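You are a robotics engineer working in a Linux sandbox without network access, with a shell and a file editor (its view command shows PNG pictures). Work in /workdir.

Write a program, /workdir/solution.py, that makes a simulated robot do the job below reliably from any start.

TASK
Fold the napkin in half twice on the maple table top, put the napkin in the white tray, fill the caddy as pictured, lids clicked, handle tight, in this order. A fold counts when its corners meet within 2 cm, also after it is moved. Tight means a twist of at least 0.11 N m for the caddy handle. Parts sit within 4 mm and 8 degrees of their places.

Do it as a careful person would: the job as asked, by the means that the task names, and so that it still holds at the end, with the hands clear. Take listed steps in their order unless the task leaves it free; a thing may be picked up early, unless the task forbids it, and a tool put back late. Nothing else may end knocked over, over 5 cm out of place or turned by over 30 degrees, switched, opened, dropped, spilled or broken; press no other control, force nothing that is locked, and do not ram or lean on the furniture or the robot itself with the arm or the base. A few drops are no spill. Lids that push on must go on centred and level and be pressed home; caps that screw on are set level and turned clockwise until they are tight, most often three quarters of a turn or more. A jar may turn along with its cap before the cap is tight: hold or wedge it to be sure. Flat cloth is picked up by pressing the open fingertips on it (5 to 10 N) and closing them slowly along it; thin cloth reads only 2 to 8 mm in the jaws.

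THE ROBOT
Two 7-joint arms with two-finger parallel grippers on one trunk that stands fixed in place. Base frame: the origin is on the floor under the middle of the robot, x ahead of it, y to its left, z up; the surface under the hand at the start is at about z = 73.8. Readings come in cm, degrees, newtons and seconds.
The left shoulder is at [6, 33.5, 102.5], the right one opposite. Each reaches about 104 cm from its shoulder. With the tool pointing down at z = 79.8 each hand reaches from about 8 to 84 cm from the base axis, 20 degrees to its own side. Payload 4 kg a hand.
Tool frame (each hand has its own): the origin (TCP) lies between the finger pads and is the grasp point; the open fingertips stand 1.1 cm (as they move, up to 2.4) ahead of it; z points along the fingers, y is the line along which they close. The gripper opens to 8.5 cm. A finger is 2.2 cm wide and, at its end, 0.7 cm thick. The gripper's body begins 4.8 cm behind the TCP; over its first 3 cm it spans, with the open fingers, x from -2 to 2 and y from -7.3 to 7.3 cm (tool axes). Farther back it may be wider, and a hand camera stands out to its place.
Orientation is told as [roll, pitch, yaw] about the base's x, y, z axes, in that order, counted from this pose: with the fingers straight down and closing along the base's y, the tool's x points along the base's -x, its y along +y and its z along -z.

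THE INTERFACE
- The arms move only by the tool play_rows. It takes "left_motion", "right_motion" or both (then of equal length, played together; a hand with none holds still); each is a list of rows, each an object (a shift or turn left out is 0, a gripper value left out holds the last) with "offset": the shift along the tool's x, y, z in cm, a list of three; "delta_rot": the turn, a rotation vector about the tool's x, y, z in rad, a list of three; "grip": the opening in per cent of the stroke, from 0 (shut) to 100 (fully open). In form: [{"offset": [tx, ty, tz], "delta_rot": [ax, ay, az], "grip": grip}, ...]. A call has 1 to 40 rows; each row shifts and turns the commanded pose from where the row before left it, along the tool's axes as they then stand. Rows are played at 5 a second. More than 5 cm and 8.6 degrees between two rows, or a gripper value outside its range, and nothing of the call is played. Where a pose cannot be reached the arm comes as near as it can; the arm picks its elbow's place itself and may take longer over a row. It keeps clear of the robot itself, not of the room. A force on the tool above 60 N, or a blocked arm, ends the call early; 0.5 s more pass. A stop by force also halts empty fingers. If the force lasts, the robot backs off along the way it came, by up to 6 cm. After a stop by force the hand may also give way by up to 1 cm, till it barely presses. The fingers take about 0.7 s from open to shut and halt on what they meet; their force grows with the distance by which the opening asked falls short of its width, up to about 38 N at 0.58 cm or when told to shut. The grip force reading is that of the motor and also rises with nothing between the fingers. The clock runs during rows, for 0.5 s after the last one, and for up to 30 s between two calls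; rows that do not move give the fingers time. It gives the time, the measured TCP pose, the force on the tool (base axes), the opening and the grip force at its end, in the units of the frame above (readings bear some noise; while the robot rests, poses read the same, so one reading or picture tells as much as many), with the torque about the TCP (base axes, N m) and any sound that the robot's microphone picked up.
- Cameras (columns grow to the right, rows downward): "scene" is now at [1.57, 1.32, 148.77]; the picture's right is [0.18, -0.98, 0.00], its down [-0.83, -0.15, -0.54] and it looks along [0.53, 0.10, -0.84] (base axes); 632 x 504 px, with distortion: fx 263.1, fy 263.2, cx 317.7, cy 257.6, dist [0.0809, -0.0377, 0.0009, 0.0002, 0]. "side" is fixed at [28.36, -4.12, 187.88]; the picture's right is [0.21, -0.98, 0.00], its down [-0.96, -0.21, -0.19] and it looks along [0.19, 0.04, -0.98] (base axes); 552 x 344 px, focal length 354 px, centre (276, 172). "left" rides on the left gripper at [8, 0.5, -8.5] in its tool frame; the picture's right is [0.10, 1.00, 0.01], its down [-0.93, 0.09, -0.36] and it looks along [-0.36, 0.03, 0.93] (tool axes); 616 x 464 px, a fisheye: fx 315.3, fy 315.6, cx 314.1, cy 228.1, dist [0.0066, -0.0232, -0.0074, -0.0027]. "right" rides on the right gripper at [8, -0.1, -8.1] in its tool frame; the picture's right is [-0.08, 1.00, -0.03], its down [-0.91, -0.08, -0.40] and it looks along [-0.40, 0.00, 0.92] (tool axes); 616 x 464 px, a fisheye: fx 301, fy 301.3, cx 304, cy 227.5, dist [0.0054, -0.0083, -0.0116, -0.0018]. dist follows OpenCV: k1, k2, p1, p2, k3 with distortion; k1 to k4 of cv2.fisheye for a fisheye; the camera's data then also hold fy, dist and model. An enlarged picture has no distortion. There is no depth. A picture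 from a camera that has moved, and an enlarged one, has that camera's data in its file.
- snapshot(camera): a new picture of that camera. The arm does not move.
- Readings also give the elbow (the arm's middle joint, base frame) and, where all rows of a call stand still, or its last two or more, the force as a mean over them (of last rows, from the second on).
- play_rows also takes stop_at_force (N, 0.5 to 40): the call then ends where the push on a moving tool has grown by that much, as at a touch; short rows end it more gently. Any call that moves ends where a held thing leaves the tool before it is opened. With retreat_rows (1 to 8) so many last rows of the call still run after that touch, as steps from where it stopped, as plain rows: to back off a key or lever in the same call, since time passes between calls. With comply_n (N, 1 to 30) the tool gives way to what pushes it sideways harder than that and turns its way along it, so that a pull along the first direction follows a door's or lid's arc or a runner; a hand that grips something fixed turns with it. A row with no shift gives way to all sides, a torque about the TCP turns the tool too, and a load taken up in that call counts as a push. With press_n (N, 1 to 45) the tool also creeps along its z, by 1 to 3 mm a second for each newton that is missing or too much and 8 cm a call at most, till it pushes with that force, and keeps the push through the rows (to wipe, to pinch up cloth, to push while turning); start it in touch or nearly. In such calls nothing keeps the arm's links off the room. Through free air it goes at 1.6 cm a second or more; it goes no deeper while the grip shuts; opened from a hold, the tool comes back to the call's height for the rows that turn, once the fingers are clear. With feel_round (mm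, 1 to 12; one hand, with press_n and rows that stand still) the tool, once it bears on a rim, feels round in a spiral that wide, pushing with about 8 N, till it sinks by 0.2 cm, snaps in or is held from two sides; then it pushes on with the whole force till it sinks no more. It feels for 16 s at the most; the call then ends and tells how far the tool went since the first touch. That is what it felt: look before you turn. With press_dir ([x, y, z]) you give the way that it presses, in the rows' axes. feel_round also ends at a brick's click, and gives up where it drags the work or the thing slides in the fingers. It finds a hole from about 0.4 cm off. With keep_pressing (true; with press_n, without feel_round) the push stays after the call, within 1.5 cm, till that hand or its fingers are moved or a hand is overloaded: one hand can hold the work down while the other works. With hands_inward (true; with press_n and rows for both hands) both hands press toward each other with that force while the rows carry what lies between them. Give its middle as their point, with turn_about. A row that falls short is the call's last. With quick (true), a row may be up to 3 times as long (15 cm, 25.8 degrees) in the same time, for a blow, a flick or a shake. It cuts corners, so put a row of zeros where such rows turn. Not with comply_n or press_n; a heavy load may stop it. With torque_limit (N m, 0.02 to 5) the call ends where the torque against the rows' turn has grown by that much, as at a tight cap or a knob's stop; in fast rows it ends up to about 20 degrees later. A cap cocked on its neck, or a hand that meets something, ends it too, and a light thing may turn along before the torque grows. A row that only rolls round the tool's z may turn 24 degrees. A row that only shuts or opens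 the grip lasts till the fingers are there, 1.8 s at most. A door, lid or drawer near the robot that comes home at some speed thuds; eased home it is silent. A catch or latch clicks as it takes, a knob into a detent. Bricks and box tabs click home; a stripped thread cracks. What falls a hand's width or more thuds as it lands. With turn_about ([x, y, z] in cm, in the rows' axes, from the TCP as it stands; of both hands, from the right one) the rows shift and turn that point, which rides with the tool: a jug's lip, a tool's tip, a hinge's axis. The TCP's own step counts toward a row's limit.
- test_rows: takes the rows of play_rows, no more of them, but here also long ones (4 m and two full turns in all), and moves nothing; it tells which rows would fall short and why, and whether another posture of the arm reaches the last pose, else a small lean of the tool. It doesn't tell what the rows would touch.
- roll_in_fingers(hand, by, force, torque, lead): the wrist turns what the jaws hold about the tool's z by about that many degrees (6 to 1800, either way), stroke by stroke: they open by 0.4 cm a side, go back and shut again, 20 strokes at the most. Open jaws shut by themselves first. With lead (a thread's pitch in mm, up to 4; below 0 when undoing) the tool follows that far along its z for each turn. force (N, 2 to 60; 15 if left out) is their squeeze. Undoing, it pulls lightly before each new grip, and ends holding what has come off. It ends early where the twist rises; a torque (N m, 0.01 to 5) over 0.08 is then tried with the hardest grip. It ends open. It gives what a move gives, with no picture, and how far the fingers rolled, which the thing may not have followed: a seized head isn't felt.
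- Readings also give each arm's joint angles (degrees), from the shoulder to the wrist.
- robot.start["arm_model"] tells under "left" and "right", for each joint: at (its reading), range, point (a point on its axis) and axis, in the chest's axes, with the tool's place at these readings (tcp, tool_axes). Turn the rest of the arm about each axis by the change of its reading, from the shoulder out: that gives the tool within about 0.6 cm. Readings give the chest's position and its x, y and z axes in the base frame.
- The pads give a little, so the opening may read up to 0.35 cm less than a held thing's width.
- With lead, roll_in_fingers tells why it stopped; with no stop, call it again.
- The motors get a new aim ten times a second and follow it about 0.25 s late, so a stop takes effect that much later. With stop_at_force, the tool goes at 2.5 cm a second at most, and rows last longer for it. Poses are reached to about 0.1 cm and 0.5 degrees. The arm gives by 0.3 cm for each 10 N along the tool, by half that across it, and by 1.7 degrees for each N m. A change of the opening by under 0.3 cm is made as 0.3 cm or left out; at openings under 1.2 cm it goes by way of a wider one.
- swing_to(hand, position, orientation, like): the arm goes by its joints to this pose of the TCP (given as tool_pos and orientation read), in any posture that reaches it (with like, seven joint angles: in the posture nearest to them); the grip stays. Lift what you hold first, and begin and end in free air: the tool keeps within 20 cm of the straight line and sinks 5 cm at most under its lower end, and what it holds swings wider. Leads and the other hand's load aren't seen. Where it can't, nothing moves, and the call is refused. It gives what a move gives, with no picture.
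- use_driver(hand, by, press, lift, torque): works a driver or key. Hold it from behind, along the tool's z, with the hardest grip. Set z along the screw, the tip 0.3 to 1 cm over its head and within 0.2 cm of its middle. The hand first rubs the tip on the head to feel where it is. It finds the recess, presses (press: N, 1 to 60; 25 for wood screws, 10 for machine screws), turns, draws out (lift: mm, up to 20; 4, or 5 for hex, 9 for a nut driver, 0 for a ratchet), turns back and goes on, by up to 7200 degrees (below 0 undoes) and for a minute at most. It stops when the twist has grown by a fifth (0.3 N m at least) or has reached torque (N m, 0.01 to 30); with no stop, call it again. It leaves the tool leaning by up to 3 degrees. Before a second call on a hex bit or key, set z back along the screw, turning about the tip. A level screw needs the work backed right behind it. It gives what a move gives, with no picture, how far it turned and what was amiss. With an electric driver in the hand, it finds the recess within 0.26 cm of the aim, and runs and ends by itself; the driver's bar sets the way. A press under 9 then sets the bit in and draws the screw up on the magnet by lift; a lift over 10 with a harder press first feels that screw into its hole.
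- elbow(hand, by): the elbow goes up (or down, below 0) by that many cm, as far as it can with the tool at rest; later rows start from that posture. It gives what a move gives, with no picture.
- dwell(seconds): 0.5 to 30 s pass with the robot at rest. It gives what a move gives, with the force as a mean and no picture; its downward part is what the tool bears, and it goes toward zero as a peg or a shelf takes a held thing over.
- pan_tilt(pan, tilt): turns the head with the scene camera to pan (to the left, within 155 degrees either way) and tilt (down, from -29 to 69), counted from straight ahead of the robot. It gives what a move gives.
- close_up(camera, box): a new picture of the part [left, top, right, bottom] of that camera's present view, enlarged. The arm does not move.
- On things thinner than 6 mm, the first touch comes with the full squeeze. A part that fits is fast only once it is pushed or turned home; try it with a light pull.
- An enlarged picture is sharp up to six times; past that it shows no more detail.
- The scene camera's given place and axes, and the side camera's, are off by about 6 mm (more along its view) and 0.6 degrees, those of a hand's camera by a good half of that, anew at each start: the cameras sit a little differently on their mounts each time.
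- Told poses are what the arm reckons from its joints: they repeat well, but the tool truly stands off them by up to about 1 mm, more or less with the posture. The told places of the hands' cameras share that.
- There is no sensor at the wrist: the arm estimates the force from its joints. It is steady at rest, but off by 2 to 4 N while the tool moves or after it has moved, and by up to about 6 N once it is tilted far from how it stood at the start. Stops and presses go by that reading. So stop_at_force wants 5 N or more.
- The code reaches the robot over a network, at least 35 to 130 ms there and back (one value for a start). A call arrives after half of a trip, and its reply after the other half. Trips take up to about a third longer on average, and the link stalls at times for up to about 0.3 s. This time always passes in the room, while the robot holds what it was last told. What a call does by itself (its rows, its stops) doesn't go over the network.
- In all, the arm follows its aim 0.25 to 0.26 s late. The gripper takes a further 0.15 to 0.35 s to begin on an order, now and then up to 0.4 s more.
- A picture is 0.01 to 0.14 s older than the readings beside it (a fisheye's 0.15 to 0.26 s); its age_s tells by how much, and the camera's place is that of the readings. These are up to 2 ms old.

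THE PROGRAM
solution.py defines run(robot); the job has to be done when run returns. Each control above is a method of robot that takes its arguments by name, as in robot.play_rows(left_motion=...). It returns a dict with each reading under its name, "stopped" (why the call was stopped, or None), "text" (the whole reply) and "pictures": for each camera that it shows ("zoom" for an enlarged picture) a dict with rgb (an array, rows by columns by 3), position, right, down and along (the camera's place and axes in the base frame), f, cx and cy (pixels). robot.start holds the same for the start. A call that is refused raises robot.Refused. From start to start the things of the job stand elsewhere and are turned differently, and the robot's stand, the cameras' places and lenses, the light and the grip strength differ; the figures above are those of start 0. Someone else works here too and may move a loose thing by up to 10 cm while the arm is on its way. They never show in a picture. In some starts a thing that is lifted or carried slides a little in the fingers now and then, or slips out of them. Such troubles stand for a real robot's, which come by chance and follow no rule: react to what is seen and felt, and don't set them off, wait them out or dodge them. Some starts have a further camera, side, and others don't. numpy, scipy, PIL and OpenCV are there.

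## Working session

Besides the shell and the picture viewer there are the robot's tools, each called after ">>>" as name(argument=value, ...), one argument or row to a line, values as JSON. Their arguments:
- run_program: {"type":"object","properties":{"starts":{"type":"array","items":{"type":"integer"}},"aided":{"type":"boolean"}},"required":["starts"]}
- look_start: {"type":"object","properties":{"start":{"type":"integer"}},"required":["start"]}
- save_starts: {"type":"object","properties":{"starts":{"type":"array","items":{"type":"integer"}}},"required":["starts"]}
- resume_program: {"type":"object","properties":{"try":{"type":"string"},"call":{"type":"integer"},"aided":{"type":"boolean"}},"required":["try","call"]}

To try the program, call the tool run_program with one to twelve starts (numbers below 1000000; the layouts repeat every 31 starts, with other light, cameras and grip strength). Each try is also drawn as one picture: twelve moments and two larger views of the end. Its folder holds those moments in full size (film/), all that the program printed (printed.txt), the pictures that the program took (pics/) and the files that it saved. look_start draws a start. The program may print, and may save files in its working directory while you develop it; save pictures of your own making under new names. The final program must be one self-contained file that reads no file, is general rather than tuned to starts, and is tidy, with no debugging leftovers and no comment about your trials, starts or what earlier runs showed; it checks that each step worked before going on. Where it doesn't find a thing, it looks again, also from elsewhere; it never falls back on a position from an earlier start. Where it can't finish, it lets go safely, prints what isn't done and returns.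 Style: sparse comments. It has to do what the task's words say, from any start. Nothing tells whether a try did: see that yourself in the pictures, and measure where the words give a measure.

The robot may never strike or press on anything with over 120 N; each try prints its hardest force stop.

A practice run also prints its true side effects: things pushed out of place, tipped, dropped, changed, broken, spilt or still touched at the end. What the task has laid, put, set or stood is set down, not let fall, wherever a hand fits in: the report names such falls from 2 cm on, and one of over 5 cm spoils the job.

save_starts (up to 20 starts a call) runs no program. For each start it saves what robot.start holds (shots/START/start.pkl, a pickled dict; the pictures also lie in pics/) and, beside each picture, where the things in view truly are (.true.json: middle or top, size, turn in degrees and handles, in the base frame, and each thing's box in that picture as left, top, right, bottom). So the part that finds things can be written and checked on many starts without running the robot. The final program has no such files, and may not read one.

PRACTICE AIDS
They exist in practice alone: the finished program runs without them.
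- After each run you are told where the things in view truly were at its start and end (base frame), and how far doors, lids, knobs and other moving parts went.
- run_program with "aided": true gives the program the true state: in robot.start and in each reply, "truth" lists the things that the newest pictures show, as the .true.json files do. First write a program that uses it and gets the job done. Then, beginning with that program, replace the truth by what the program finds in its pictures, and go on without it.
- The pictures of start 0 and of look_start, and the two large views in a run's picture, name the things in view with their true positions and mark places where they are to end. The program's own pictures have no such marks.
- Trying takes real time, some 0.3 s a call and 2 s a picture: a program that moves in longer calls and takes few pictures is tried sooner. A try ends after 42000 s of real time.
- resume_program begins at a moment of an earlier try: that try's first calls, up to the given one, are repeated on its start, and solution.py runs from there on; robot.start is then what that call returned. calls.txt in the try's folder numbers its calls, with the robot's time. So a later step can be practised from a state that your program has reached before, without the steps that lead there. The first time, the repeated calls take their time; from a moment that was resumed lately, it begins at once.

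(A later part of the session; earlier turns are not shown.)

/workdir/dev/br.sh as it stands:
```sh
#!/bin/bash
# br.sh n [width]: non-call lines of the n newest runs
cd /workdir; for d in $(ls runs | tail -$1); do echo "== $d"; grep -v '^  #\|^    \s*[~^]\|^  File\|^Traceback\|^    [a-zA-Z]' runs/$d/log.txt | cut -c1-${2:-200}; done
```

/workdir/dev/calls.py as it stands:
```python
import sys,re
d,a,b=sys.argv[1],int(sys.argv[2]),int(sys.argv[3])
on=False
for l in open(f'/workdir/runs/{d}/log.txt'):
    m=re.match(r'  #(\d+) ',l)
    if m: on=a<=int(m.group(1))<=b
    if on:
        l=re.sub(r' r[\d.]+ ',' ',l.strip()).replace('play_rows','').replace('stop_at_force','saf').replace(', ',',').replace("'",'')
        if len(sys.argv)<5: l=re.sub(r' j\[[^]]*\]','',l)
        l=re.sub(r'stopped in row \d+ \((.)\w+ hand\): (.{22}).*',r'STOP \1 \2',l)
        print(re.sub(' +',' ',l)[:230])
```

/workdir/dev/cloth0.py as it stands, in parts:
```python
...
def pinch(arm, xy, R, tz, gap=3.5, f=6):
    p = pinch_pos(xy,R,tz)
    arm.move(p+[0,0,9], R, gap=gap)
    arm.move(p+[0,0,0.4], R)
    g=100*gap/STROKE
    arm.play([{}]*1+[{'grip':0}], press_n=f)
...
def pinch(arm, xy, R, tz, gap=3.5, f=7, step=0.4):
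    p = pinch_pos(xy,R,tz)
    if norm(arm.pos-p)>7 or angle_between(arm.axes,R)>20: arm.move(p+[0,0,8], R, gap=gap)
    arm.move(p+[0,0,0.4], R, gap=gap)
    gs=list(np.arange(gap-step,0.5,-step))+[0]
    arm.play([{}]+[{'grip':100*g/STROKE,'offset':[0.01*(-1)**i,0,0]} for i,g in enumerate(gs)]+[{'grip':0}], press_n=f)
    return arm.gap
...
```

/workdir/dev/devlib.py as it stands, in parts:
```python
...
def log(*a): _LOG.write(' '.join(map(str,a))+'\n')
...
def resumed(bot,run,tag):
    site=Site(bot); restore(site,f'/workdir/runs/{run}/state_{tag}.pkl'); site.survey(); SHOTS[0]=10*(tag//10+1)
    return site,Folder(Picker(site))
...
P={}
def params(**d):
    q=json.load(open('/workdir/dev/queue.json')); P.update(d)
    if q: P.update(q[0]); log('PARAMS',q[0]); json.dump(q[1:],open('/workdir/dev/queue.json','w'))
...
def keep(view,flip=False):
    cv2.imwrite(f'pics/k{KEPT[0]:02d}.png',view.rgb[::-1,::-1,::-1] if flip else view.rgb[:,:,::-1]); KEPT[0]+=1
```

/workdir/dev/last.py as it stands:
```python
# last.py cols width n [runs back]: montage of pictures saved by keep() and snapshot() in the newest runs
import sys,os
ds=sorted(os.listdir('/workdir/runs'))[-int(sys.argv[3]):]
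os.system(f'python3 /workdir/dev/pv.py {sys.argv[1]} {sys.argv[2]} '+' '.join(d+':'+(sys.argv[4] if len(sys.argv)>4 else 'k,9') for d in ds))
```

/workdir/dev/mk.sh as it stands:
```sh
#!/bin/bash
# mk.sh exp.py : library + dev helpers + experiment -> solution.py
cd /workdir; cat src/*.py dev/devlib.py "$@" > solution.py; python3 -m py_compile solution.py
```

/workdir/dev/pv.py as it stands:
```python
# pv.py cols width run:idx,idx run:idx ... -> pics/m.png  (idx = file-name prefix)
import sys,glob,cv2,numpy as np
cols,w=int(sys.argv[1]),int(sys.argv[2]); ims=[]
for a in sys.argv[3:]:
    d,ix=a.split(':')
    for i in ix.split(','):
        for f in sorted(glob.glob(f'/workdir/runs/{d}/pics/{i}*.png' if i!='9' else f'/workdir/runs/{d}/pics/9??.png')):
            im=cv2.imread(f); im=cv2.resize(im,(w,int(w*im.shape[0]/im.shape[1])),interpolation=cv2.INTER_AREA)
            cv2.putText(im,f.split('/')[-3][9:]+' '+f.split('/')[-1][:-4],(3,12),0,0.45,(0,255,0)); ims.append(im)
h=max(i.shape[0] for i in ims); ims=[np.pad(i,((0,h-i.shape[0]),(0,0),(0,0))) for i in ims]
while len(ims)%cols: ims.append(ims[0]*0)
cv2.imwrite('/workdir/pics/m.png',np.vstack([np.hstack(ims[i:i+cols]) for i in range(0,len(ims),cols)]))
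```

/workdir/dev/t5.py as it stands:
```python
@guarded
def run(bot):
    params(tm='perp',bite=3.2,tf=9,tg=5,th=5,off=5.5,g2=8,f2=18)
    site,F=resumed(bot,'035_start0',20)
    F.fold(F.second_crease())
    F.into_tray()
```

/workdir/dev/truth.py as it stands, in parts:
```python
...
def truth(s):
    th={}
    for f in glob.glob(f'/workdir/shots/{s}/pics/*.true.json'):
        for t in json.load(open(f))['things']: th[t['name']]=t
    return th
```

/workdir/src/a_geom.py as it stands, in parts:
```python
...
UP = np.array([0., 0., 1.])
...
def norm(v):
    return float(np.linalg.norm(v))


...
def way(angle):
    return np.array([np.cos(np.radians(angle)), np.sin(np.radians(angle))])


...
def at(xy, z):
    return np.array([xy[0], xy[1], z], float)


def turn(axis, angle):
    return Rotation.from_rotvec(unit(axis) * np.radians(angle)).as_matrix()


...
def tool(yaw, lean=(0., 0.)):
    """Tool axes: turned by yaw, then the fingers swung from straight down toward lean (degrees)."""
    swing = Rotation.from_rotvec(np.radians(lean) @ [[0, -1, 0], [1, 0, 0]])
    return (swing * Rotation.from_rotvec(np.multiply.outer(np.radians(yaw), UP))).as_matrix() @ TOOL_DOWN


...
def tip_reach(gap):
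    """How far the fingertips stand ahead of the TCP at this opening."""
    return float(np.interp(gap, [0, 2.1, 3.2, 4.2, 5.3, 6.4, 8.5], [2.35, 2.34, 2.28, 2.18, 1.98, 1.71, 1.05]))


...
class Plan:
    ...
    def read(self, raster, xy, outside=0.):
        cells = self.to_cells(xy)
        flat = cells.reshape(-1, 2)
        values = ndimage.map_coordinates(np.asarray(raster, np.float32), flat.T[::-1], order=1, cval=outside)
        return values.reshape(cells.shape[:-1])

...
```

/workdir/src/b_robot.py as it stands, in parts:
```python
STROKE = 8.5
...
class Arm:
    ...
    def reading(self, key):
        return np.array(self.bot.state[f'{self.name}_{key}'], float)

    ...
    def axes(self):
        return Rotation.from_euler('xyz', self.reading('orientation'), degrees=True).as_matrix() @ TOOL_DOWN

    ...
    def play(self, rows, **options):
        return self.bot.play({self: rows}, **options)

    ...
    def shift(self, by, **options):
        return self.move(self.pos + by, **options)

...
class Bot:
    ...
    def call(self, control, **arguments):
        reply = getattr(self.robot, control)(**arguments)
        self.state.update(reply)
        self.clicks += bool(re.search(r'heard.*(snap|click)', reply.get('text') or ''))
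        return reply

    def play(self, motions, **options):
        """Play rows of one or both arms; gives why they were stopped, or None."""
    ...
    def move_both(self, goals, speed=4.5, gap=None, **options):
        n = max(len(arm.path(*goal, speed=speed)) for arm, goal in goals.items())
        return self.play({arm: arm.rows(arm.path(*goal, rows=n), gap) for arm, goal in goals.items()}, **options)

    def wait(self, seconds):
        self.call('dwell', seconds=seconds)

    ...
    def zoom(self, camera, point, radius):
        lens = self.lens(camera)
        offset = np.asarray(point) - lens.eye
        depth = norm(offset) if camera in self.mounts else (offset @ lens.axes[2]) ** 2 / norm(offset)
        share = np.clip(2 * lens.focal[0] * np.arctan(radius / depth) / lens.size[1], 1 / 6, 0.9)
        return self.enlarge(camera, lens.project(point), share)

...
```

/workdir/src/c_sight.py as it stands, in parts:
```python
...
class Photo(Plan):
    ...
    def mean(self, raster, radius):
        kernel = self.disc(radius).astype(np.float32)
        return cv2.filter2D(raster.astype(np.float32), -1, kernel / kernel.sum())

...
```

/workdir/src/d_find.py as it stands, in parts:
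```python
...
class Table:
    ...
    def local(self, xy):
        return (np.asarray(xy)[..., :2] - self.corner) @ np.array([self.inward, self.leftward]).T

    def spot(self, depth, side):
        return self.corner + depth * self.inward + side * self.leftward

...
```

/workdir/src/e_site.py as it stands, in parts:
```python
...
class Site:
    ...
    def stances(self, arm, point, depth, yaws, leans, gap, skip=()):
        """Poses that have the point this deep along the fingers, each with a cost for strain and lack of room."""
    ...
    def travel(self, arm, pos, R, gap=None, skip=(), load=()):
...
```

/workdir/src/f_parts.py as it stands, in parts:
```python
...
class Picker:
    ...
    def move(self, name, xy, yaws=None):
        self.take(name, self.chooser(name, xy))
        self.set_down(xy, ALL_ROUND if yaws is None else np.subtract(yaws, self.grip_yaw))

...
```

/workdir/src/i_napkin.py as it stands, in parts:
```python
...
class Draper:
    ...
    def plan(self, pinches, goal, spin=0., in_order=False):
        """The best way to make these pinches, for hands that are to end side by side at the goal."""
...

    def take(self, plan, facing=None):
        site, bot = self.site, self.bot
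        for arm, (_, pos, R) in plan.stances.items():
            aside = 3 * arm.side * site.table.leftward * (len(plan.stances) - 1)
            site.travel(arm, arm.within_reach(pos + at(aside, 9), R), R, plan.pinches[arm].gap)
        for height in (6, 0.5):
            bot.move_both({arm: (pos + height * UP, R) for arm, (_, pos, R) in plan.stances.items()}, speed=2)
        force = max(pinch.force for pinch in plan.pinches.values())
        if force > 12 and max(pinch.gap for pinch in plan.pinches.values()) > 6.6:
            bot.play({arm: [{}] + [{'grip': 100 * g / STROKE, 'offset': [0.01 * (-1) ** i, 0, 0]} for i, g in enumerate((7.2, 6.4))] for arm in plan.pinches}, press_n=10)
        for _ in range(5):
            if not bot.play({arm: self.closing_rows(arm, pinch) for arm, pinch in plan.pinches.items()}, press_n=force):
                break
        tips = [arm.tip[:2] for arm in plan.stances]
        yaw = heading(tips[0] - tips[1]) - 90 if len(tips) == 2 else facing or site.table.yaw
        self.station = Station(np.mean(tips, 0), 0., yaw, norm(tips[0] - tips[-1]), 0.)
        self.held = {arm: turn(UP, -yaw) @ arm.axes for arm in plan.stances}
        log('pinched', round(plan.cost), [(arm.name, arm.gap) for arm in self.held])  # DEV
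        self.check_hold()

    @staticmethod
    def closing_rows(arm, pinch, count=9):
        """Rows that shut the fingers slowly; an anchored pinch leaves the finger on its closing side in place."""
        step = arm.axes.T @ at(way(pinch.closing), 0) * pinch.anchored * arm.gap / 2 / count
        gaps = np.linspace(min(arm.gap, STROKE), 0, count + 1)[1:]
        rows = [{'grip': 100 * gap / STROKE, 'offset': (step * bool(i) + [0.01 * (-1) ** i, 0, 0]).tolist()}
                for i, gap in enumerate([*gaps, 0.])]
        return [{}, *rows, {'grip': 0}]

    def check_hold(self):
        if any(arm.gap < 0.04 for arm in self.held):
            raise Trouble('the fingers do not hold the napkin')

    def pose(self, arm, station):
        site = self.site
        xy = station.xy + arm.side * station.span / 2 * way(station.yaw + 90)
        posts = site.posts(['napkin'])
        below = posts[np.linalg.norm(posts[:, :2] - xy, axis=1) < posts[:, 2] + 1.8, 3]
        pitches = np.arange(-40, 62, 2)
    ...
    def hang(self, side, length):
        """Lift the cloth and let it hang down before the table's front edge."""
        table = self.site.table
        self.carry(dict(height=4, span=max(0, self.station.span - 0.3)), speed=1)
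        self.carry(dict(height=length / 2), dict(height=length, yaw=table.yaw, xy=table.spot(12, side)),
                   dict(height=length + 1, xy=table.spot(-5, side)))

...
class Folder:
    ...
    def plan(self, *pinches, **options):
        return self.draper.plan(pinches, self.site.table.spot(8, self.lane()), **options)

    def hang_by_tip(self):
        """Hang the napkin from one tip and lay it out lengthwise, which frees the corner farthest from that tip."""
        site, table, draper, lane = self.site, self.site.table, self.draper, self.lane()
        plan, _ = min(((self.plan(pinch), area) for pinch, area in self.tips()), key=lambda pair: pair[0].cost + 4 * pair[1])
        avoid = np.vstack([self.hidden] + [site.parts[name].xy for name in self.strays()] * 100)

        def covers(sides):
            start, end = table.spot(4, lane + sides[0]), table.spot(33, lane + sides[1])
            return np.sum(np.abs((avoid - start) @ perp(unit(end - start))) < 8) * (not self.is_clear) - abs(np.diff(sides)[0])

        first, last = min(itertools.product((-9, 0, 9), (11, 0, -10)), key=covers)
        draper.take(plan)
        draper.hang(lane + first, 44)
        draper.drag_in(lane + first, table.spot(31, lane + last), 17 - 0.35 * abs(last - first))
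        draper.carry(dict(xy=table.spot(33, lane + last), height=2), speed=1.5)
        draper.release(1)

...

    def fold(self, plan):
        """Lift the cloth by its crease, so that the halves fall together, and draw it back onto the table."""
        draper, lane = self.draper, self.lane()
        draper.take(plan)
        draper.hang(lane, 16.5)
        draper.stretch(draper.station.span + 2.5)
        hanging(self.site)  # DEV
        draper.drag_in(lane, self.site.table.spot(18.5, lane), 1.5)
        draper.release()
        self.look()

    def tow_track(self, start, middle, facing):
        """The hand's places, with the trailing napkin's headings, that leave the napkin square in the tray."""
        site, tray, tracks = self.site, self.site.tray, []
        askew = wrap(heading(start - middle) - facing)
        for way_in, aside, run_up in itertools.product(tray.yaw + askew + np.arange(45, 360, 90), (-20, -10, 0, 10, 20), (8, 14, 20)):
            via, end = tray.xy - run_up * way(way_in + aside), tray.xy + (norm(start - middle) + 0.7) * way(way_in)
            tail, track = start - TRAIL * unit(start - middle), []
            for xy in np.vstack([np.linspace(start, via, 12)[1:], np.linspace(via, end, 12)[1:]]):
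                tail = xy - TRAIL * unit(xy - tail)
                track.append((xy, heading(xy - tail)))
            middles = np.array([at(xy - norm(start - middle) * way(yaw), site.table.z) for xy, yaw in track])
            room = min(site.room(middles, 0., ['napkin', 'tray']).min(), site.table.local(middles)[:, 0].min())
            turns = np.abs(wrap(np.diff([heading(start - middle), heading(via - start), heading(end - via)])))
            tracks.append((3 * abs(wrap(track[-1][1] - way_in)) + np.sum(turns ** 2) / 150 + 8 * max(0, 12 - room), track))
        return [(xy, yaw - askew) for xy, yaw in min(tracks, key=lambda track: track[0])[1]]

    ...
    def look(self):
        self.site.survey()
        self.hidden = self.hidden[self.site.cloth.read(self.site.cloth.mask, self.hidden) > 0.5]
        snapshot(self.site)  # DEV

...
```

>>> resume_program(
  try="035_start0",
  call=206,
  aided=true,
)

```text
start 0: the program ran to its end; ended at 470 s after 57 calls; force stops 0; side effects: none; picture: runs/042_start0/film.png
truly, at the start (base frame, cm): napkin middle [58.8, 9.7, 75.5], its own corners [[51.7, 19.1, 73.9], [52.2, 12.8, 74.0], [70.7, -1.1, 73.8], [52.4, 11.7, 75.3]], 29% lying open; maple table top top [65.0, 47.8, 73.8], turned -85.0 degrees; tray top [54.9, 37.4, 74.2], turned -43.0 degrees; sprinkle caddy middle [66.1, -14.7, 75.6], turned 87.0 degrees; pink sprinkle shaker middle [48.4, -32.0, 76.8], turned -78.0 degrees; blue sprinkle shaker middle [49.6, 0.3, 76.8], turned 144.0 degrees; yellow sprinkle shaker middle [64.6, -24.9, 76.8], turned 72.0 degrees; purple sprinkle shaker middle [41.8, -23.1, 76.8], turned -140.0 degrees; pink shaker lid middle [55.4, -6.7, 74.5], turned -41.0 degrees; blue shaker lid middle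 [52.1, -25.4, 74.5], turned -132.0 degrees; yellow shaker lid middle [50.4, -17.3, 74.5], turned -33.0 degrees; purple shaker lid middle [74.0, -31.8, 74.5], turned -22.0 degrees; caddy handle middle [42.2, -31.2, 75.2], turned -63.0 degrees; white tray middle [54.9, 37.4, 74.8], turned -43.0 degrees
truly, at the end (base frame, cm): napkin middle [55.8, 40.1, 74.7], its own corners [[57.4, 29.4, 74.4], [57.7, 29.8, 74.2], [55.6, 28.9, 74.2], [57.6, 29.7, 74.3]], 25% lying open; maple table top top [65.0, 47.8, 73.8], turned -85.0 degrees; tray top [54.9, 37.4, 74.2], turned -43.0 degrees; sprinkle caddy middle [66.1, -14.7, 75.6], turned 87.0 degrees; pink sprinkle shaker middle [48.4, -32.0, 76.8], turned -78.0 degrees; blue sprinkle shaker middle [58.5, -29.9, 76.8], turned 114.0 degrees; yellow sprinkle shaker middle [64.6, -24.9, 76.8], turned 72.0 degrees; purple sprinkle shaker middle [41.8, -23.1, 76.8], turned -140.0 degrees; pink shaker lid middle [43.3, -16.3, 74.5], turned -31.0 degrees; blue shaker lid middle [52.1, -25.4, 74.5], turned -132.0 degrees; yellow shaker lid middle [50.4, -17.3, 74.5], turned -33.0 degrees; purple shaker lid middle [74.0, -31.8, 74.5], turned -22.0 degrees; caddy handle middle [42.2, -31.2, 75.2], turned -63.0 degrees; white pack middle [39.8, 54.5, 74.8], turned -83.0 degrees; pink pack middle [41.4, 66.6, 74.8], turned -83.0 degrees; blue pack middle [50.0, 59.4, 74.8], turned -77.0 degrees
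```

>>> resume_program(
  try="035_start0",
  call=206,
  aided=true,
)

```text
start 0: the program ran to its end; ended at 463 s after 56 calls; force stops 0; side effects: none; picture: runs/043_start0/film.png
truly, at the start (base frame, cm): napkin middle [58.8, 9.7, 75.5], its own corners [[51.7, 19.1, 73.9], [52.2, 12.8, 74.0], [70.7, -1.1, 73.8], [52.4, 11.7, 75.3]], 29% lying open; maple table top top [65.0, 47.8, 73.8], turned -85.0 degrees; tray top [54.9, 37.4, 74.2], turned -43.0 degrees; sprinkle caddy middle [66.1, -14.7, 75.6], turned 87.0 degrees; pink sprinkle shaker middle [48.4, -32.0, 76.8], turned -78.0 degrees; blue sprinkle shaker middle [49.6, 0.3, 76.8], turned 144.0 degrees; yellow sprinkle shaker middle [64.6, -24.9, 76.8], turned 72.0 degrees; purple sprinkle shaker middle [41.8, -23.1, 76.8], turned -140.0 degrees; pink shaker lid middle [55.4, -6.7, 74.5], turned -41.0 degrees; blue shaker lid middle [52.1, -25.4, 74.5], turned -132.0 degrees; yellow shaker lid middle [50.4, -17.3, 74.5], turned -33.0 degrees; purple shaker lid middle [74.0, -31.8, 74.5], turned -22.0 degrees; caddy handle middle [42.2, -31.2, 75.2], turned -63.0 degrees; white tray middle [54.9, 37.4, 74.8], turned -43.0 degrees
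truly, at the end (base frame, cm): napkin middle [54.9, 38.1, 74.9], its own corners [[54.1, 29.3, 74.6], [55.9, 27.1, 74.2], [54.0, 26.3, 74.2], [53.8, 27.8, 74.5]], 25% lying open; maple table top top [65.0, 47.8, 73.8], turned -85.0 degrees; tray top [54.9, 37.4, 74.2], turned -43.0 degrees; sprinkle caddy middle [66.1, -14.7, 75.6], turned 87.0 degrees; pink sprinkle shaker middle [48.4, -32.0, 76.8], turned -78.0 degrees; blue sprinkle shaker middle [58.5, -29.9, 76.8], turned 114.0 degrees; yellow sprinkle shaker middle [64.6, -24.9, 76.8], turned 72.0 degrees; purple sprinkle shaker middle [41.8, -23.1, 76.8], turned -140.0 degrees; pink shaker lid middle [43.3, -16.3, 74.5], turned -31.0 degrees; blue shaker lid middle [52.1, -25.4, 74.5], turned -132.0 degrees; yellow shaker lid middle [50.4, -17.3, 74.5], turned -33.0 degrees; purple shaker lid middle [74.0, -31.8, 74.5], turned -22.0 degrees; caddy handle middle [42.2, -31.2, 75.2], turned -63.0 degrees; white pack middle [39.8, 54.5, 74.8], turned -83.0 degrees; pink pack middle [41.4, 66.6, 74.8], turned -83.0 degrees; blue pack middle [50.0, 59.4, 74.8], turned -77.0 degrees
```

```bash
cd /workdir; dev/br.sh 2; python3 dev/last.py 3 400 2
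```

```text
== 042_start0
PARAMS {'off': 6}
pinched 46 [('left', 0.64), ('right', 0.61)]
carried [(1.4, 0), (1.3, 1)]
stretched 10.4 -> 11.2 pull 1.2 3
HANG -1.1,-8.5,-12.6 1.2,-7.8,-12.7 1.2,-7.0,-14.5 0.2,-8.0,-12.9
NAP 30 call 243 6.1,34.7,0.2 6.5,35.0,0.0 4.4,36.4,0.0 6.1,34.7,0.1 open 0.26 near [0.1 0.4 2.4 0.1] spread 2.5 box 18.2 16.9
pinched 0 [('right', 0.43)]
carried [(0.7, 0)]
NAP 31 call 263 25.2,66.2,0.6 25.5,66.6,0.4 23.3,65.9,0.4 25.4,66.5,0.5 open 0.25 near [0.4 0.2 1.9 0.2] spread 2.3 box 16.8 16.8
== 043_start0
PARAMS {'off': 6.5, 'f2': 20, 'tm': 'spine', 'bite': 3.6}
pinched 44 [('left', 0.64), ('right', 0.52)]
carried [(1.6, 1), (1.3, 1)]
stretched 11.7 -> 12.2 pull 0.9 1
HANG -0.7,-8.8,-12.6 1.0,-8.0,-12.5 1.5,-7.1,-14.4 0.5,-8.3,-13.0
NAP 30 call 241 6.0,34.4,0.1 6.6,35.0,0.0 4.7,35.9,0.0 6.0,34.5,0.0 open 0.26 near [0.1 0.7 1.8 0.1] spread 2.0 box 18.1 17.0
pinched 1 [('left', 0.87)]
NAP 31 call 262 21.9,66.4,0.8 23.5,64.1,0.4 21.5,63.4,0.4 21.5,65.0,0.7 open 0.25 near [1.5 2.1 1.5 1.5] spread 3.0 box 17.2 16.0
```

View /workdir/pics/m.png

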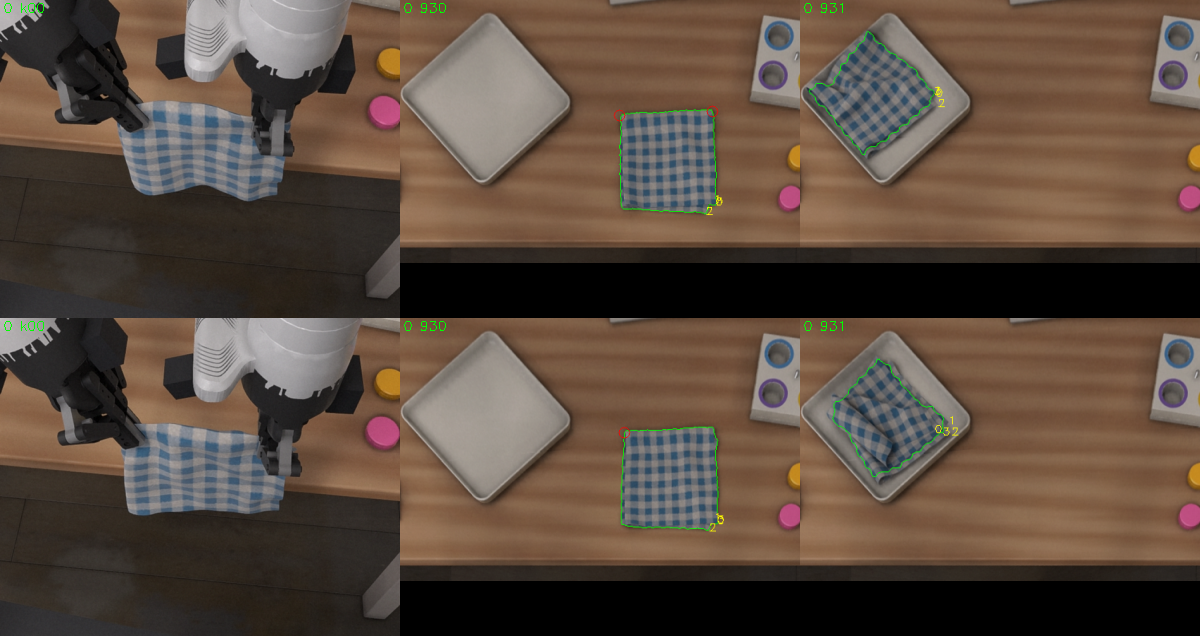

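```bash
cd /workdir && cat > dev/t6.py <<'E'
@guarded
def run(bot):
    params()
    site,F=resumed(bot,'035_start0',20); tb=site.table; A=bot.right
    def ts():
        o=bot.call('dwell',seconds=0.5)
        if not o.get('truth'): bot.look('scene')
        return tb.local(np.array(SPY.truth['napkin']['own_corners']))[:,1]
    for force,tilt,lean,inset,n in [(8,0,0,2,2),(18,0,0,2,2),(18,0,30,2,2),(8,0,30,2,2),(18,0,0,0.3,2),(18,0,0,2,6),(3,0,0,2,2)]:
        t0=ts(); c=tb.local(np.array(SPY.truth['napkin']['own_corners']))
        xy=tb.spot(3.4+inset,t0.mean()); R=tool(tb.yaw+180,lean*way(tb.yaw)); R=R@turn([1,0,0],tilt)
        pos=at(xy,tb.z+1.1*np.sin(np.radians(lean)))-tip_reach(8)*R[:,2]
        site.travel(A,pos+4*UP,R,8,['napkin']); A.move(pos+0.5*UP,R,settle=2); q0=A.reading('ft_torque')
        out=[]; g0=8
        for g in (8,6.4,4.8,3.2,1.6,0):
            A.play([{}]+[{'grip':100*x/8.5,'offset':[0.01*(-1)**i,0,0]} for i,x in enumerate(np.linspace(g0,g,n+1)[1:])],press_n=min(force,10) if g>6 else force); g0=g
            d=(ts()-t0)*[-1,1,1,-1]; out.append('%.1f/%.1f %.1f/%.1f q%.1f'%(d[0],d[3],d[1],d[2],(A.reading('ft_torque')-q0)[:2]@way(tb.yaw)))
        log((force,tilt,lean,inset,n),' | '.join(out),'gap',A.gap)
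        A.play([{'grip':100*x/8.5,'offset':[0.01*(-1)**i,0,0]} for i,x in enumerate(np.linspace(0,8,9)[1:])],press_n=min(force,12))
        A.shift(3*UP); log('   back',(ts()-t0)*[-1,1,1,-1],bot.state['time_s'])
    F.look()
E
dev/mk.sh dev/t6.py
```

```text
(no output)
```

>>> resume_program(
  try="035_start0",
  call=206,
  aided=true,
)

```text
start 0: the program ran to its end; ended at 613 s after 146 calls; force stops 0; side effects: none; picture: runs/044_start0/film.png
truly, at the start (base frame, cm): napkin middle [58.8, 9.7, 75.5], its own corners [[51.7, 19.1, 73.9], [52.2, 12.8, 74.0], [70.7, -1.1, 73.8], [52.4, 11.7, 75.3]], 29% lying open; maple table top top [65.0, 47.8, 73.8], turned -85.0 degrees; tray top [54.9, 37.4, 74.2], turned -43.0 degrees; sprinkle caddy middle [66.1, -14.7, 75.6], turned 87.0 degrees; pink sprinkle shaker middle [48.4, -32.0, 76.8], turned -78.0 degrees; blue sprinkle shaker middle [49.6, 0.3, 76.8], turned 144.0 degrees; yellow sprinkle shaker middle [64.6, -24.9, 76.8], turned 72.0 degrees; purple sprinkle shaker middle [41.8, -23.1, 76.8], turned -140.0 degrees; pink shaker lid middle [55.4, -6.7, 74.5], turned -41.0 degrees; blue shaker lid middle [52.1, -25.4, 74.5], turned -132.0 degrees; yellow shaker lid middle [50.4, -17.3, 74.5], turned -33.0 degrees; purple shaker lid middle [74.0, -31.8, 74.5], turned -22.0 degrees; caddy handle middle [42.2, -31.2, 75.2], turned -63.0 degrees; white tray middle [54.9, 37.4, 74.8], turned -43.0 degrees
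truly, at the end (base frame, cm): napkin middle [44.4, 5.3, 74.2], its own corners [[33.5, 16.5, 73.9], [38.4, -8.7, 74.2], [38.5, -9.5, 74.6], [33.6, 16.5, 73.8]], 46% lying open; maple table top top [65.0, 47.8, 73.8], turned -85.0 degrees; tray top [54.9, 37.4, 74.2], turned -43.0 degrees; sprinkle caddy middle [66.1, -14.7, 75.6], turned 87.0 degrees; pink sprinkle shaker middle [48.4, -32.0, 76.8], turned -78.0 degrees; blue sprinkle shaker middle [58.5, -29.9, 76.8], turned 114.0 degrees; yellow sprinkle shaker middle [64.6, -24.9, 76.8], turned 72.0 degrees; purple sprinkle shaker middle [41.8, -23.1, 76.8], turned -140.0 degrees; pink shaker lid middle [43.3, -16.3, 74.5], turned -31.0 degrees; blue shaker lid middle [52.1, -25.4, 74.5], turned -132.0 degrees; yellow shaker lid middle [50.4, -17.3, 74.5], turned -33.0 degrees; purple shaker lid middle [74.0, -31.8, 74.5], turned -22.0 degrees; caddy handle middle [42.2, -31.2, 75.2], turned -63.0 degrees; white pack middle [39.8, 54.5, 74.8], turned -83.0 degrees; pink pack middle [41.4, 66.6, 74.8], turned -83.0 degrees; blue pack middle [50.0, 59.4, 74.8], turned -77.0 degrees
```

```bash
cd /workdir; dev/br.sh 1 250
```

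```text
== 044_start0
(8, 0, 0, 2, 2) -0.0/-0.0 0.0/0.0 q-0.0 | 0.7/0.7 1.1/1.1 q-0.0 | 1.7/1.7 2.2/2.1 q-0.2 | 2.7/2.7 3.2/3.1 q-0.1 | 3.2/3.0 3.9/3.3 q-0.1 | 3.9/3.8 4.1/3.3 q-0.0 gap 0.32
   back [ 1.28  0.37 -0.05  1.1 ] 408.0
(18, 0, 0, 2, 2) -0.0/-0.0 0.1/0.0 q-0.1 | 0.3/0.3 0.8/0.7 q0.1 | 1.2/1.3 1.8/1.8 q0.0 | 2.4/2.4 2.8/2.7 q0.2 | 2.6/2.6 3.4/3.0 q0.1 | 2.6/2.6 3.6/3.1 q0.2 gap 1.25
   back [-0.3   0.1  -0.01 -0.2 ] 435.1
(18, 0, 30, 2, 2) -0.0/-0.0 0.0/0.0 q0.0 | 0.5/0.4 0.9/0.7 q-0.0 | 1.4/1.3 2.1/1.8 q-0.0 | 2.6/2.6 2.6/2.3 q-0.2 | 3.4/3.4 3.3/3.2 q-0.4 | 4.5/4.3 3.7/3.7 q-0.2 gap 0.81
   back [0.34 0.05 0.17 0.06] 473.8
(8, 0, 30, 2, 2) -0.0/-0.0 0.0/0.1 q0.1 | 0.3/0.4 0.9/0.8 q0.2 | 0.9/0.9 2.1/2.1 q0.1 | 1.9/2.0 2.9/2.9 q0.3 | 3.3/3.3 3.7/3.6 q0.3 | 3.9/4.0 4.7/4.4 q0.1 gap 0.49
   back [-0.11  0.34  0.13  0.08] 506.8
(18, 0, 0, 0.3, 2) -0.0/-0.0 0.1/0.1 q0.1 | 0.4/0.4 1.1/1.1 q0.1 | 1.2/1.2 2.0/2.0 q0.0 | 2.3/2.2 3.4/3.3 q-0.0 | 3.1/3.0 3.9/3.7 q0.1 | 3.2/3.1 4.0/3.9 q0.2 gap 0.75
   back [0.65 0.24 0.36 0.65] 543.7
(18, 0, 0, 2, 6) -0.0/-0.0 0.0/0.0 q-0.1 | 0.4/0.4 0.6/0.6 q-0.3 | 1.1/1.1 1.3/1.3 q0.1 | 2.4/2.4 3.2/3.1 q-0.2 | 3.1/3.1 3.9/3.6 q-0.0 | 3.2/3.2 4.2/3.7 q-0.1 gap 1.16
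   back [-0.3   0.29 -0.05 -0.2 ] 574.8
(3, 0, 0, 2, 2) -0.0/-0.0 0.0/0.0 q-0.0 | 0.6/0.5 0.6/0.5 q-0.0 | 1.8/1.7 1.7/1.6 q0.2 | 2.9/2.8 2.5/2.2 q0.2 | 3.6/3.4 3.4/3.1 q0.2 | 3.6/3.4 3.5/3.1 q0.2 gap 1.13
   back [2.58 0.83 1.28 2.38] 607.4
NAP 30 call 352 0.2,55.5,0.1 2.8,30.0,0.4 2.8,29.2,0.8 0.3,55.5,0.0 open 0.46 near [0.1 0.9 0.9 0.1] spread 26.5 box 31.8 18.2
```

```bash
cd /workdir && for r in 040 042; do python3 dev/calls.py ${r}_start0 219 228 | cut -c1-175; done; python3 dev/calls.py 044_start0 217 231 | grep -v dwell
```

```text
#219 t381.7 L [39.9,5.35,81.35] [0.0,20.2,-176.1] F[0.6,-0.8,3.2] g8.03 R [52.63,6.06,81.3] [0.1,-20.2,-176.3] F[0.2,1.5,-1.1] g8.0
#220 t382.9 L [39.76,5.23,75.67] [-0.1,19.5,-176.1] F[0.5,0.1,0.8] g8.03 R [52.71,6.15,75.76] [0.2,-20.1,-176.2] F[-0.5,2.6,-0.7] g8.0
#221 {press_n: 10} t384.9 L [40.06,5.15,75.94] [-0.1,20.2,-176.1] F[1.1,0.2,12.7] g6.21 R [52.67,6.23,75.87] [-0.1,-19.4,-176.3] F[1.6,3.1,12.9] g6.41
#222 {press_n: 18} t396.5 L [40.02,5.2,76.48] [0.1,20.3,-176.0] F[1.2,2.1,19.4] g0.29 R [52.77,6.36,76.46] [-0.4,-19.1,-176.1] F[1.2,0.9,18.4] g0.64
pinched 44 [(left,0.29),(right,0.64)]
#223 t398.0 L [40.02,5.2,79.12] [0.0,19.7,-176.1] F[-0.8,0.7,3.0] g0.29 R [52.35,6.06,78.6] [0.2,-19.7,-176.2] F[-1.4,1.7,-1.6] g0.52
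carried [(0.9,1),(1.4,1)]
#224 t403.5 L [28.81,10.2,93.42] [0.0,20.1,94.1] F[-0.6,0.2,2.3] g0.29 R [29.98,-2.22,93.45] [-0.1,-19.3,93.9] F[-0.9,2.0,0.6] g0.29
#225 t404.4 L [28.81,10.36,93.48] [0.0,20.3,94.1] F[0.5,-2.3,2.8] g0.29
stretched 10.9 -> 11.0 pull 2.7 1
#226 t405.2 L [28.85,10.32,93.5] [0.1,20.2,94.1] F[-0.1,-1.5,2.4] g0.29
#227 close_up {camera: scene,box: [248,262,404,386]} t
HANG 0.6,8.8,-12.8 -1.6,8.0,-12.6 -1.6,8.5,-13.1 -0.8,8.5,-13.4
#228 t407.2 L [29.23,10.29,80.91] [12.5,20.3,98.0] F[-1.9,-0.3,1.5] g0.29 R [29.87,-2.3,80.97] [-0.3,-19.0,93.7] F[0.2,3.2,-0.2] g0.29
#219 t381.6 L [52.97,6.21,81.41] [0.1,-34.8,-176.0] F[-1.6,0.9,1.0] g8.03 R [40.33,5.21,81.06] [0.1,0.1,-175.9] F[0.2,2.0,-0.2] g8.0
#220 t382.8 L [52.9,6.07,75.9] [0.2,-35.3,-176.1] F[-2.7,-0.1,0.3] g8.03 R [40.24,5.32,75.38] [0.0,-0.2,-176.2] F[-1.1,2.3,-1.0] g8.0
#221 {press_n: 10} t385.3 L [52.58,6.12,75.95] [-0.6,-35.1,-175.7] F[0.7,4.7,13.2] g6.29 R [40.45,5.45,75.69] [-0.1,0.4,-176.3] F[0.4,2.1,12.8] g6.44
#222 {press_n: 18} t395.9 L [52.64,6.15,76.45] [0.0,-35.2,-175.9] F[-3.5,5.5,24.0] g0.64 R [40.56,5.71,76.33] [-0.9,0.4,-176.2] F[-0.2,2.1,18.1] g0.61
pinched 46 [(left,0.64),(right,0.61)]
#223 t397.8 L [52.22,6.04,78.29] [0.2,-35.4,-176.1] F[-0.8,2.0,-1.8] g0.49 R [40.48,5.31,78.91] [0.1,0.0,-176.2] F[-1.6,1.7,-0.7] g0.29
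carried [(1.4,0),(1.3,1)]
#224 t405.5 L [29.24,10.62,93.02] [-19.1,-33.2,-71.9] F[-0.3,2.5,0.4] g0.49 R [29.89,-1.27,93.55] [-0.8,0.7,-82.6] F[-0.8,1.2,0.0] g0.29
#225 t406.3 L [29.1,10.93,92.99] [-19.1,-33.2,-71.4] F[0.5,1.9,0.8] g0.49
#226 t407.1 L [29.18,11.24,93.01] [-19.1,-33.2,-71.4] F[0.3,1.4,1.2] g0.49
#227 t407.9 L [29.1,11.43,93.0] [-19.1,-33.2,-71.4] F[1.2,-0.3,1.2] g0.49
stretched 10.4 -> 11.2 pull 1.2 3
#228 close_up {camera: scene,box: [247,262,403,387]} t
HANG -1.1,-8.5,-12.6 1.2,-7.8,-12.7 1.2,-7.0,-14.5 0.2,-8.0,-12.9
#218 t376.8 R [39.8,5.11,78.97] [0.2,0.5,-174.8] F[-0.9,0.5,-0.9] g8.03
#219 t378.0 R [39.72,4.93,75.47] [-0.2,-0.1,-174.8] F[-0.3,1.6,0.3] g8.03
#220 {press_n: 8} t379.2 R [39.76,5.0,75.15] [-0.1,0.0,-174.9] F[-1.0,0.1,7.4] g8.12
#222 {press_n: 8} t382.6 R [39.89,5.13,75.71] [-0.2,0.1,-174.8] F[0.0,0.9,9.4] g6.32
#224 {press_n: 8} t385.6 R [39.91,5.12,76.09] [-0.3,0.3,-174.8] F[0.7,2.4,9.0] g4.47
#226 {press_n: 8} t389.4 R [39.89,5.1,76.25] [-0.4,0.2,-174.7] F[-0.1,0.4,9.0] g3.04
#228 {press_n: 8} t392.5 R [39.84,5.25,76.33] [-0.5,0.3,-174.6] F[0.7,2.4,8.1] g1.48
#230 {press_n: 8} t400.0 R [39.85,5.19,76.41] [-0.7,-0.1,-174.5] F[-2.0,2.5,7.8] g0.32
(8,0,0,2,2) -0.0/-0.0 0.0/0.0 q-0.0 | 0.7/0.7 1.1/1.1 q-0.0 | 1.7/1.7 2.2/2.1 q-0.2 | 2.7/2.7 3.2/3.1 q-0.1 | 3.2/3.0 3.9/3.3 q-0.1 | 3.9/3.8 4.1/3.3 q-0.0 gap 0.32
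```

```bash
cd /workdir && cat > dev/t6.py <<'E'
@guarded
def run(bot):
    params()
    site,F=resumed(bot,'035_start0',20); tb=site.table; L,A=bot.arms
    def cs(): return np.array(SPY.truth['napkin']['own_corners'])
    mid=tb.local(cs())[:,1].mean()
    def rows(gs): return [{'grip':100*x/8.5,'offset':[0.01*(-1)**i,0,0]} for i,x in enumerate(gs)]
    goals={}
    for arm,s,yaw,lean in ((A,5.6,0,5),(L,18,180,-20)):
        R=tool(tb.yaw+yaw,lean*way(tb.yaw)); pos=at(tb.spot(s,mid),tb.z+1.1*abs(np.sin(np.radians(lean))))-tip_reach(8)*R[:,2]
        site.travel(arm,pos+4*UP,R,8,['napkin']); goals[arm]=(pos+0.5*UP,R)
    bot.move_both(goals)
    def show(tag):
        keep(bot.zoom('right',A.tip+[0,0,0.5],4.5),True); log(tag,np.linalg.norm(cs()-A.tip,axis=1),A.gap,A.reading('gripper_force'),L.gap,bot.state['time_s'])
    bot.play({a:[{}]+rows(np.linspace(8,1.6,9)[1:]) for a in bot.arms},press_n=10); show('1.6')
    bot.play({a:rows([0.5])+[{}] for a in bot.arms},press_n=10); show('0.5')
    for h in (2,6,8):
        bot.move_both({a:(a.pos+h*UP,None) for a in bot.arms},speed=1); show(h)
    bot.wait(4); show('wait')
    bot.play({a:[{'grip':0},{},{}] for a in bot.arms}); show('shut')
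    bot.wait(4); show('wait')
E
dev/mk.sh dev/t6.py
```

```text
(no output)
```

>>> resume_program(
  try="035_start0",
  call=206,
  aided=true,
)

```text
start 0: the program ran to its end; ended at 415 s after 29 calls; force stops 0; side effects: ws napkin is still touched; picture: runs/045_start0/film.png
truly, at the start (base frame, cm): napkin middle [58.8, 9.7, 75.5], its own corners [[51.7, 19.1, 73.9], [52.2, 12.8, 74.0], [70.7, -1.1, 73.8], [52.4, 11.7, 75.3]], 29% lying open; maple table top top [65.0, 47.8, 73.8], turned -85.0 degrees; tray top [54.9, 37.4, 74.2], turned -43.0 degrees; sprinkle caddy middle [66.1, -14.7, 75.6], turned 87.0 degrees; pink sprinkle shaker middle [48.4, -32.0, 76.8], turned -78.0 degrees; blue sprinkle shaker middle [49.6, 0.3, 76.8], turned 144.0 degrees; yellow sprinkle shaker middle [64.6, -24.9, 76.8], turned 72.0 degrees; purple sprinkle shaker middle [41.8, -23.1, 76.8], turned -140.0 degrees; pink shaker lid middle [55.4, -6.7, 74.5], turned -41.0 degrees; blue shaker lid middle [52.1, -25.4, 74.5], turned -132.0 degrees; yellow shaker lid middle [50.4, -17.3, 74.5], turned -33.0 degrees; purple shaker lid middle [74.0, -31.8, 74.5], turned -22.0 degrees; caddy handle middle [42.2, -31.2, 75.2], turned -63.0 degrees; white tray middle [54.9, 37.4, 74.8], turned -43.0 degrees
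truly, at the end (base frame, cm): napkin middle [45.7, 5.7, 83.5], its own corners [[37.7, 5.7, 76.8], [38.3, 4.7, 76.7], [39.2, 4.1, 74.9], [39.0, 5.1, 74.8]], 6% lying open; maple table top top [65.0, 47.8, 73.8], turned -85.0 degrees; tray top [54.9, 37.4, 74.2], turned -43.0 degrees; sprinkle caddy middle [66.1, -14.7, 75.6], turned 87.0 degrees; pink sprinkle shaker middle [48.4, -32.0, 76.8], turned -78.0 degrees; blue sprinkle shaker middle [58.5, -29.9, 76.8], turned 114.0 degrees; yellow sprinkle shaker middle [64.6, -24.9, 76.8], turned 72.0 degrees; purple sprinkle shaker middle [41.8, -23.1, 76.8], turned -140.0 degrees; pink shaker lid middle [43.3, -16.3, 74.5], turned -31.0 degrees; blue shaker lid middle [52.1, -25.4, 74.5], turned -132.0 degrees; yellow shaker lid middle [50.4, -17.3, 74.5], turned -33.0 degrees; purple shaker lid middle [74.0, -31.8, 74.5], turned -22.0 degrees; caddy handle middle [42.2, -31.2, 75.2], turned -63.0 degrees; white tray middle [54.9, 37.4, 74.8], turned -43.0 degrees; caddy leaflet middle [88.1, -0.4, 87.0], turned -77.0 degrees
```

```bash
cd /workdir; dev/br.sh 1 250; python3 dev/last.py 4 330 1 k
```

```text
== 045_start0
1.6 [12.69 12.78 13.88 13.45] 1.36 0.0 1.33 390.5
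0.5 [12.41 12.67 13.91 13.48] 0.52 6.9 0.49 392.1
2 [12.85 12.75 13.98 13.91] 0.35 1.6 0.43 393.4
6 [11.66 11.31 12.21 12.52] 0.35 1.5 0.43 396.1
8 [13.   12.94 14.58 14.73] 0.35 1.0 0.43 398.6
wait [12.96 12.9  14.63 14.7 ] 0.35 0.9 0.43 403.4
shut [12.89 12.9  14.64 14.71] 0.29 38.0 0.43 409.6
wait [12.89 12.9  14.64 14.71] 0.29 37.5 0.43 414.4
```

View /workdir/pics/m.png

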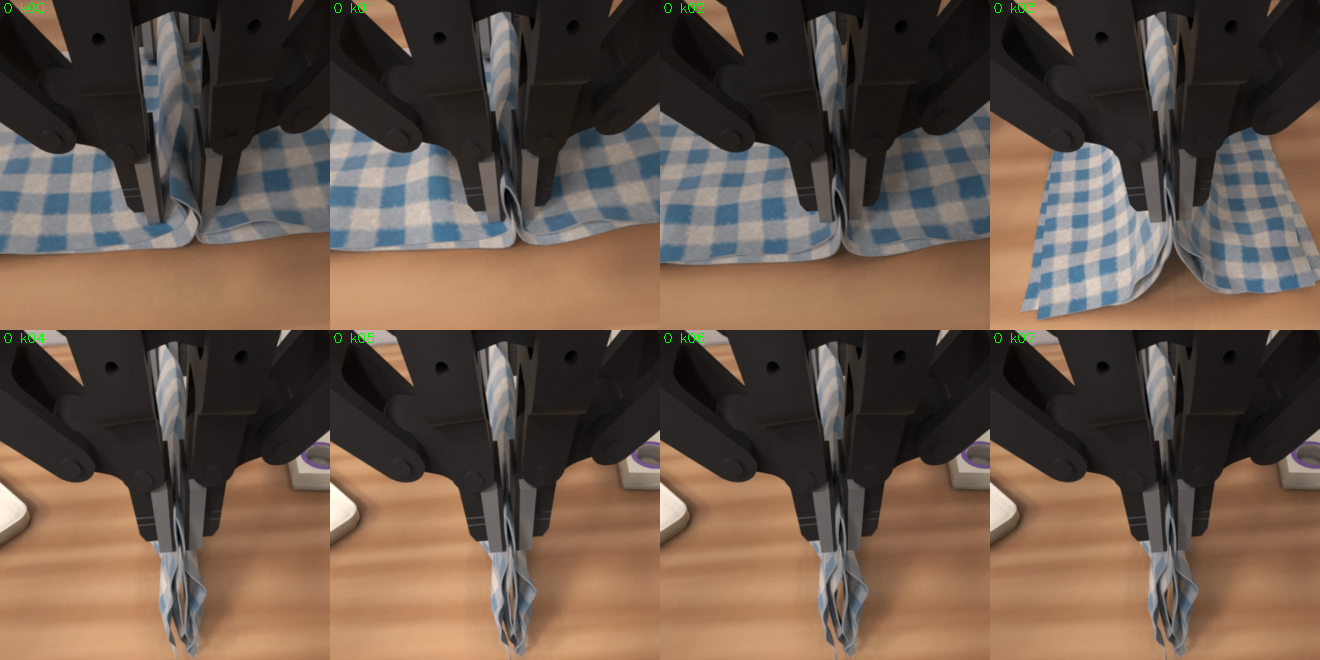

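```bash
cd /workdir && python3 - <<'E'
p='src/i_napkin.py'; s=open(p).read()
a=s.index("        for height in (6, 0.5):"); b=s.index("        tips = [arm.tip[:2]")
s=s[:a]+'''        bot.move_both({arm: (pos + 5 * UP, R) for arm, (_, pos, R) in plan.stances.items()}, speed=2)
        for arms in ([bot.right], [bot.left]) if in_turn else [plan.stances]:
            bot.move_both({arm: (plan.stances[arm].pos + 0.5 * UP, plan.stances[arm].axes) for arm in arms}, speed=1.5)
            force = max(plan.pinches[arm].force for arm in arms)
            for gap in P['stages'] if in_turn else ():
                bot.play({arm: self.closing_rows(arm, plan.pinches[arm], gap) for arm in arms}, press_n=force)
                lag(site)  # DEV
            for _ in range(5):
                if not bot.play({arm: self.closing_rows(arm, plan.pinches[arm]) for arm in arms}, press_n=force):
                    break
            lag(site)  # DEV
'''+s[b:]
s=s.replace("def take(self, plan, facing=None):","def take(self, plan, facing=None, in_turn=False):")
a=s.index("    @staticmethod\n    def closing_rows"); b=s.index("    def check_hold")
s=s[:a]+'''    @staticmethod
    def closing_rows(arm, pinch, until=0.):
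        """Rows that shut the fingers slowly; an anchored pinch leaves the finger on its closing side in place."""
        count = max(1, int((arm.gap - until) / P.get('step', 0.5)))
        step = arm.axes.T @ at(way(pinch.closing), 0) * pinch.anchored * (arm.gap - until) / 2 / count
        gaps = np.linspace(min(arm.gap, STROKE), until, count + 1)[1:]
        rows = [{'grip': 100 * gap / STROKE, 'offset': (step * bool(i) + [0.01 * (-1) ** i, 0, 0]).tolist()}
                for i, gap in enumerate([*gaps, until])]
        return [{}, *rows, {'grip': 100 * until / STROKE}]

'''+s[b:]
s=s.replace("def fold(self, plan):","def fold(self, plan, in_turn=False):").replace("""        draper.take(plan)
        draper.hang(lane, 16.5)""","""        draper.take(plan, in_turn=in_turn)
        draper.hang(lane, 16.5)""")
s=s.replace("(norm(start - middle) + 0.7)","(norm(start - middle) - 1.)")
open(p,'w').write(s)
E
cat >> dev/devlib.py <<'E'
def lag(site):
    if not P.get('lag'): return
    b=site.bot; b.wait(0.5); c=np.array(SPY.truth['napkin']['own_corners']); log(' lag',np.linalg.norm(c-b.right.tip,axis=1).round(1),b.left.gap,b.right.gap)
E
sed -i "s/params(.*/params(tm='perp',bite=3.2,tf=9,tg=5,th=5,off=6,g2=8,f2=10,stages=[6.4,4.8,3.2,1.6],lag=1)/; s/F.fold(F.second_crease())/F.fold(F.second_crease(),True)/" dev/t5.py; dev/mk.sh dev/t5.py; echo '[]' > dev/queue.json
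```

```text
(no output)
```

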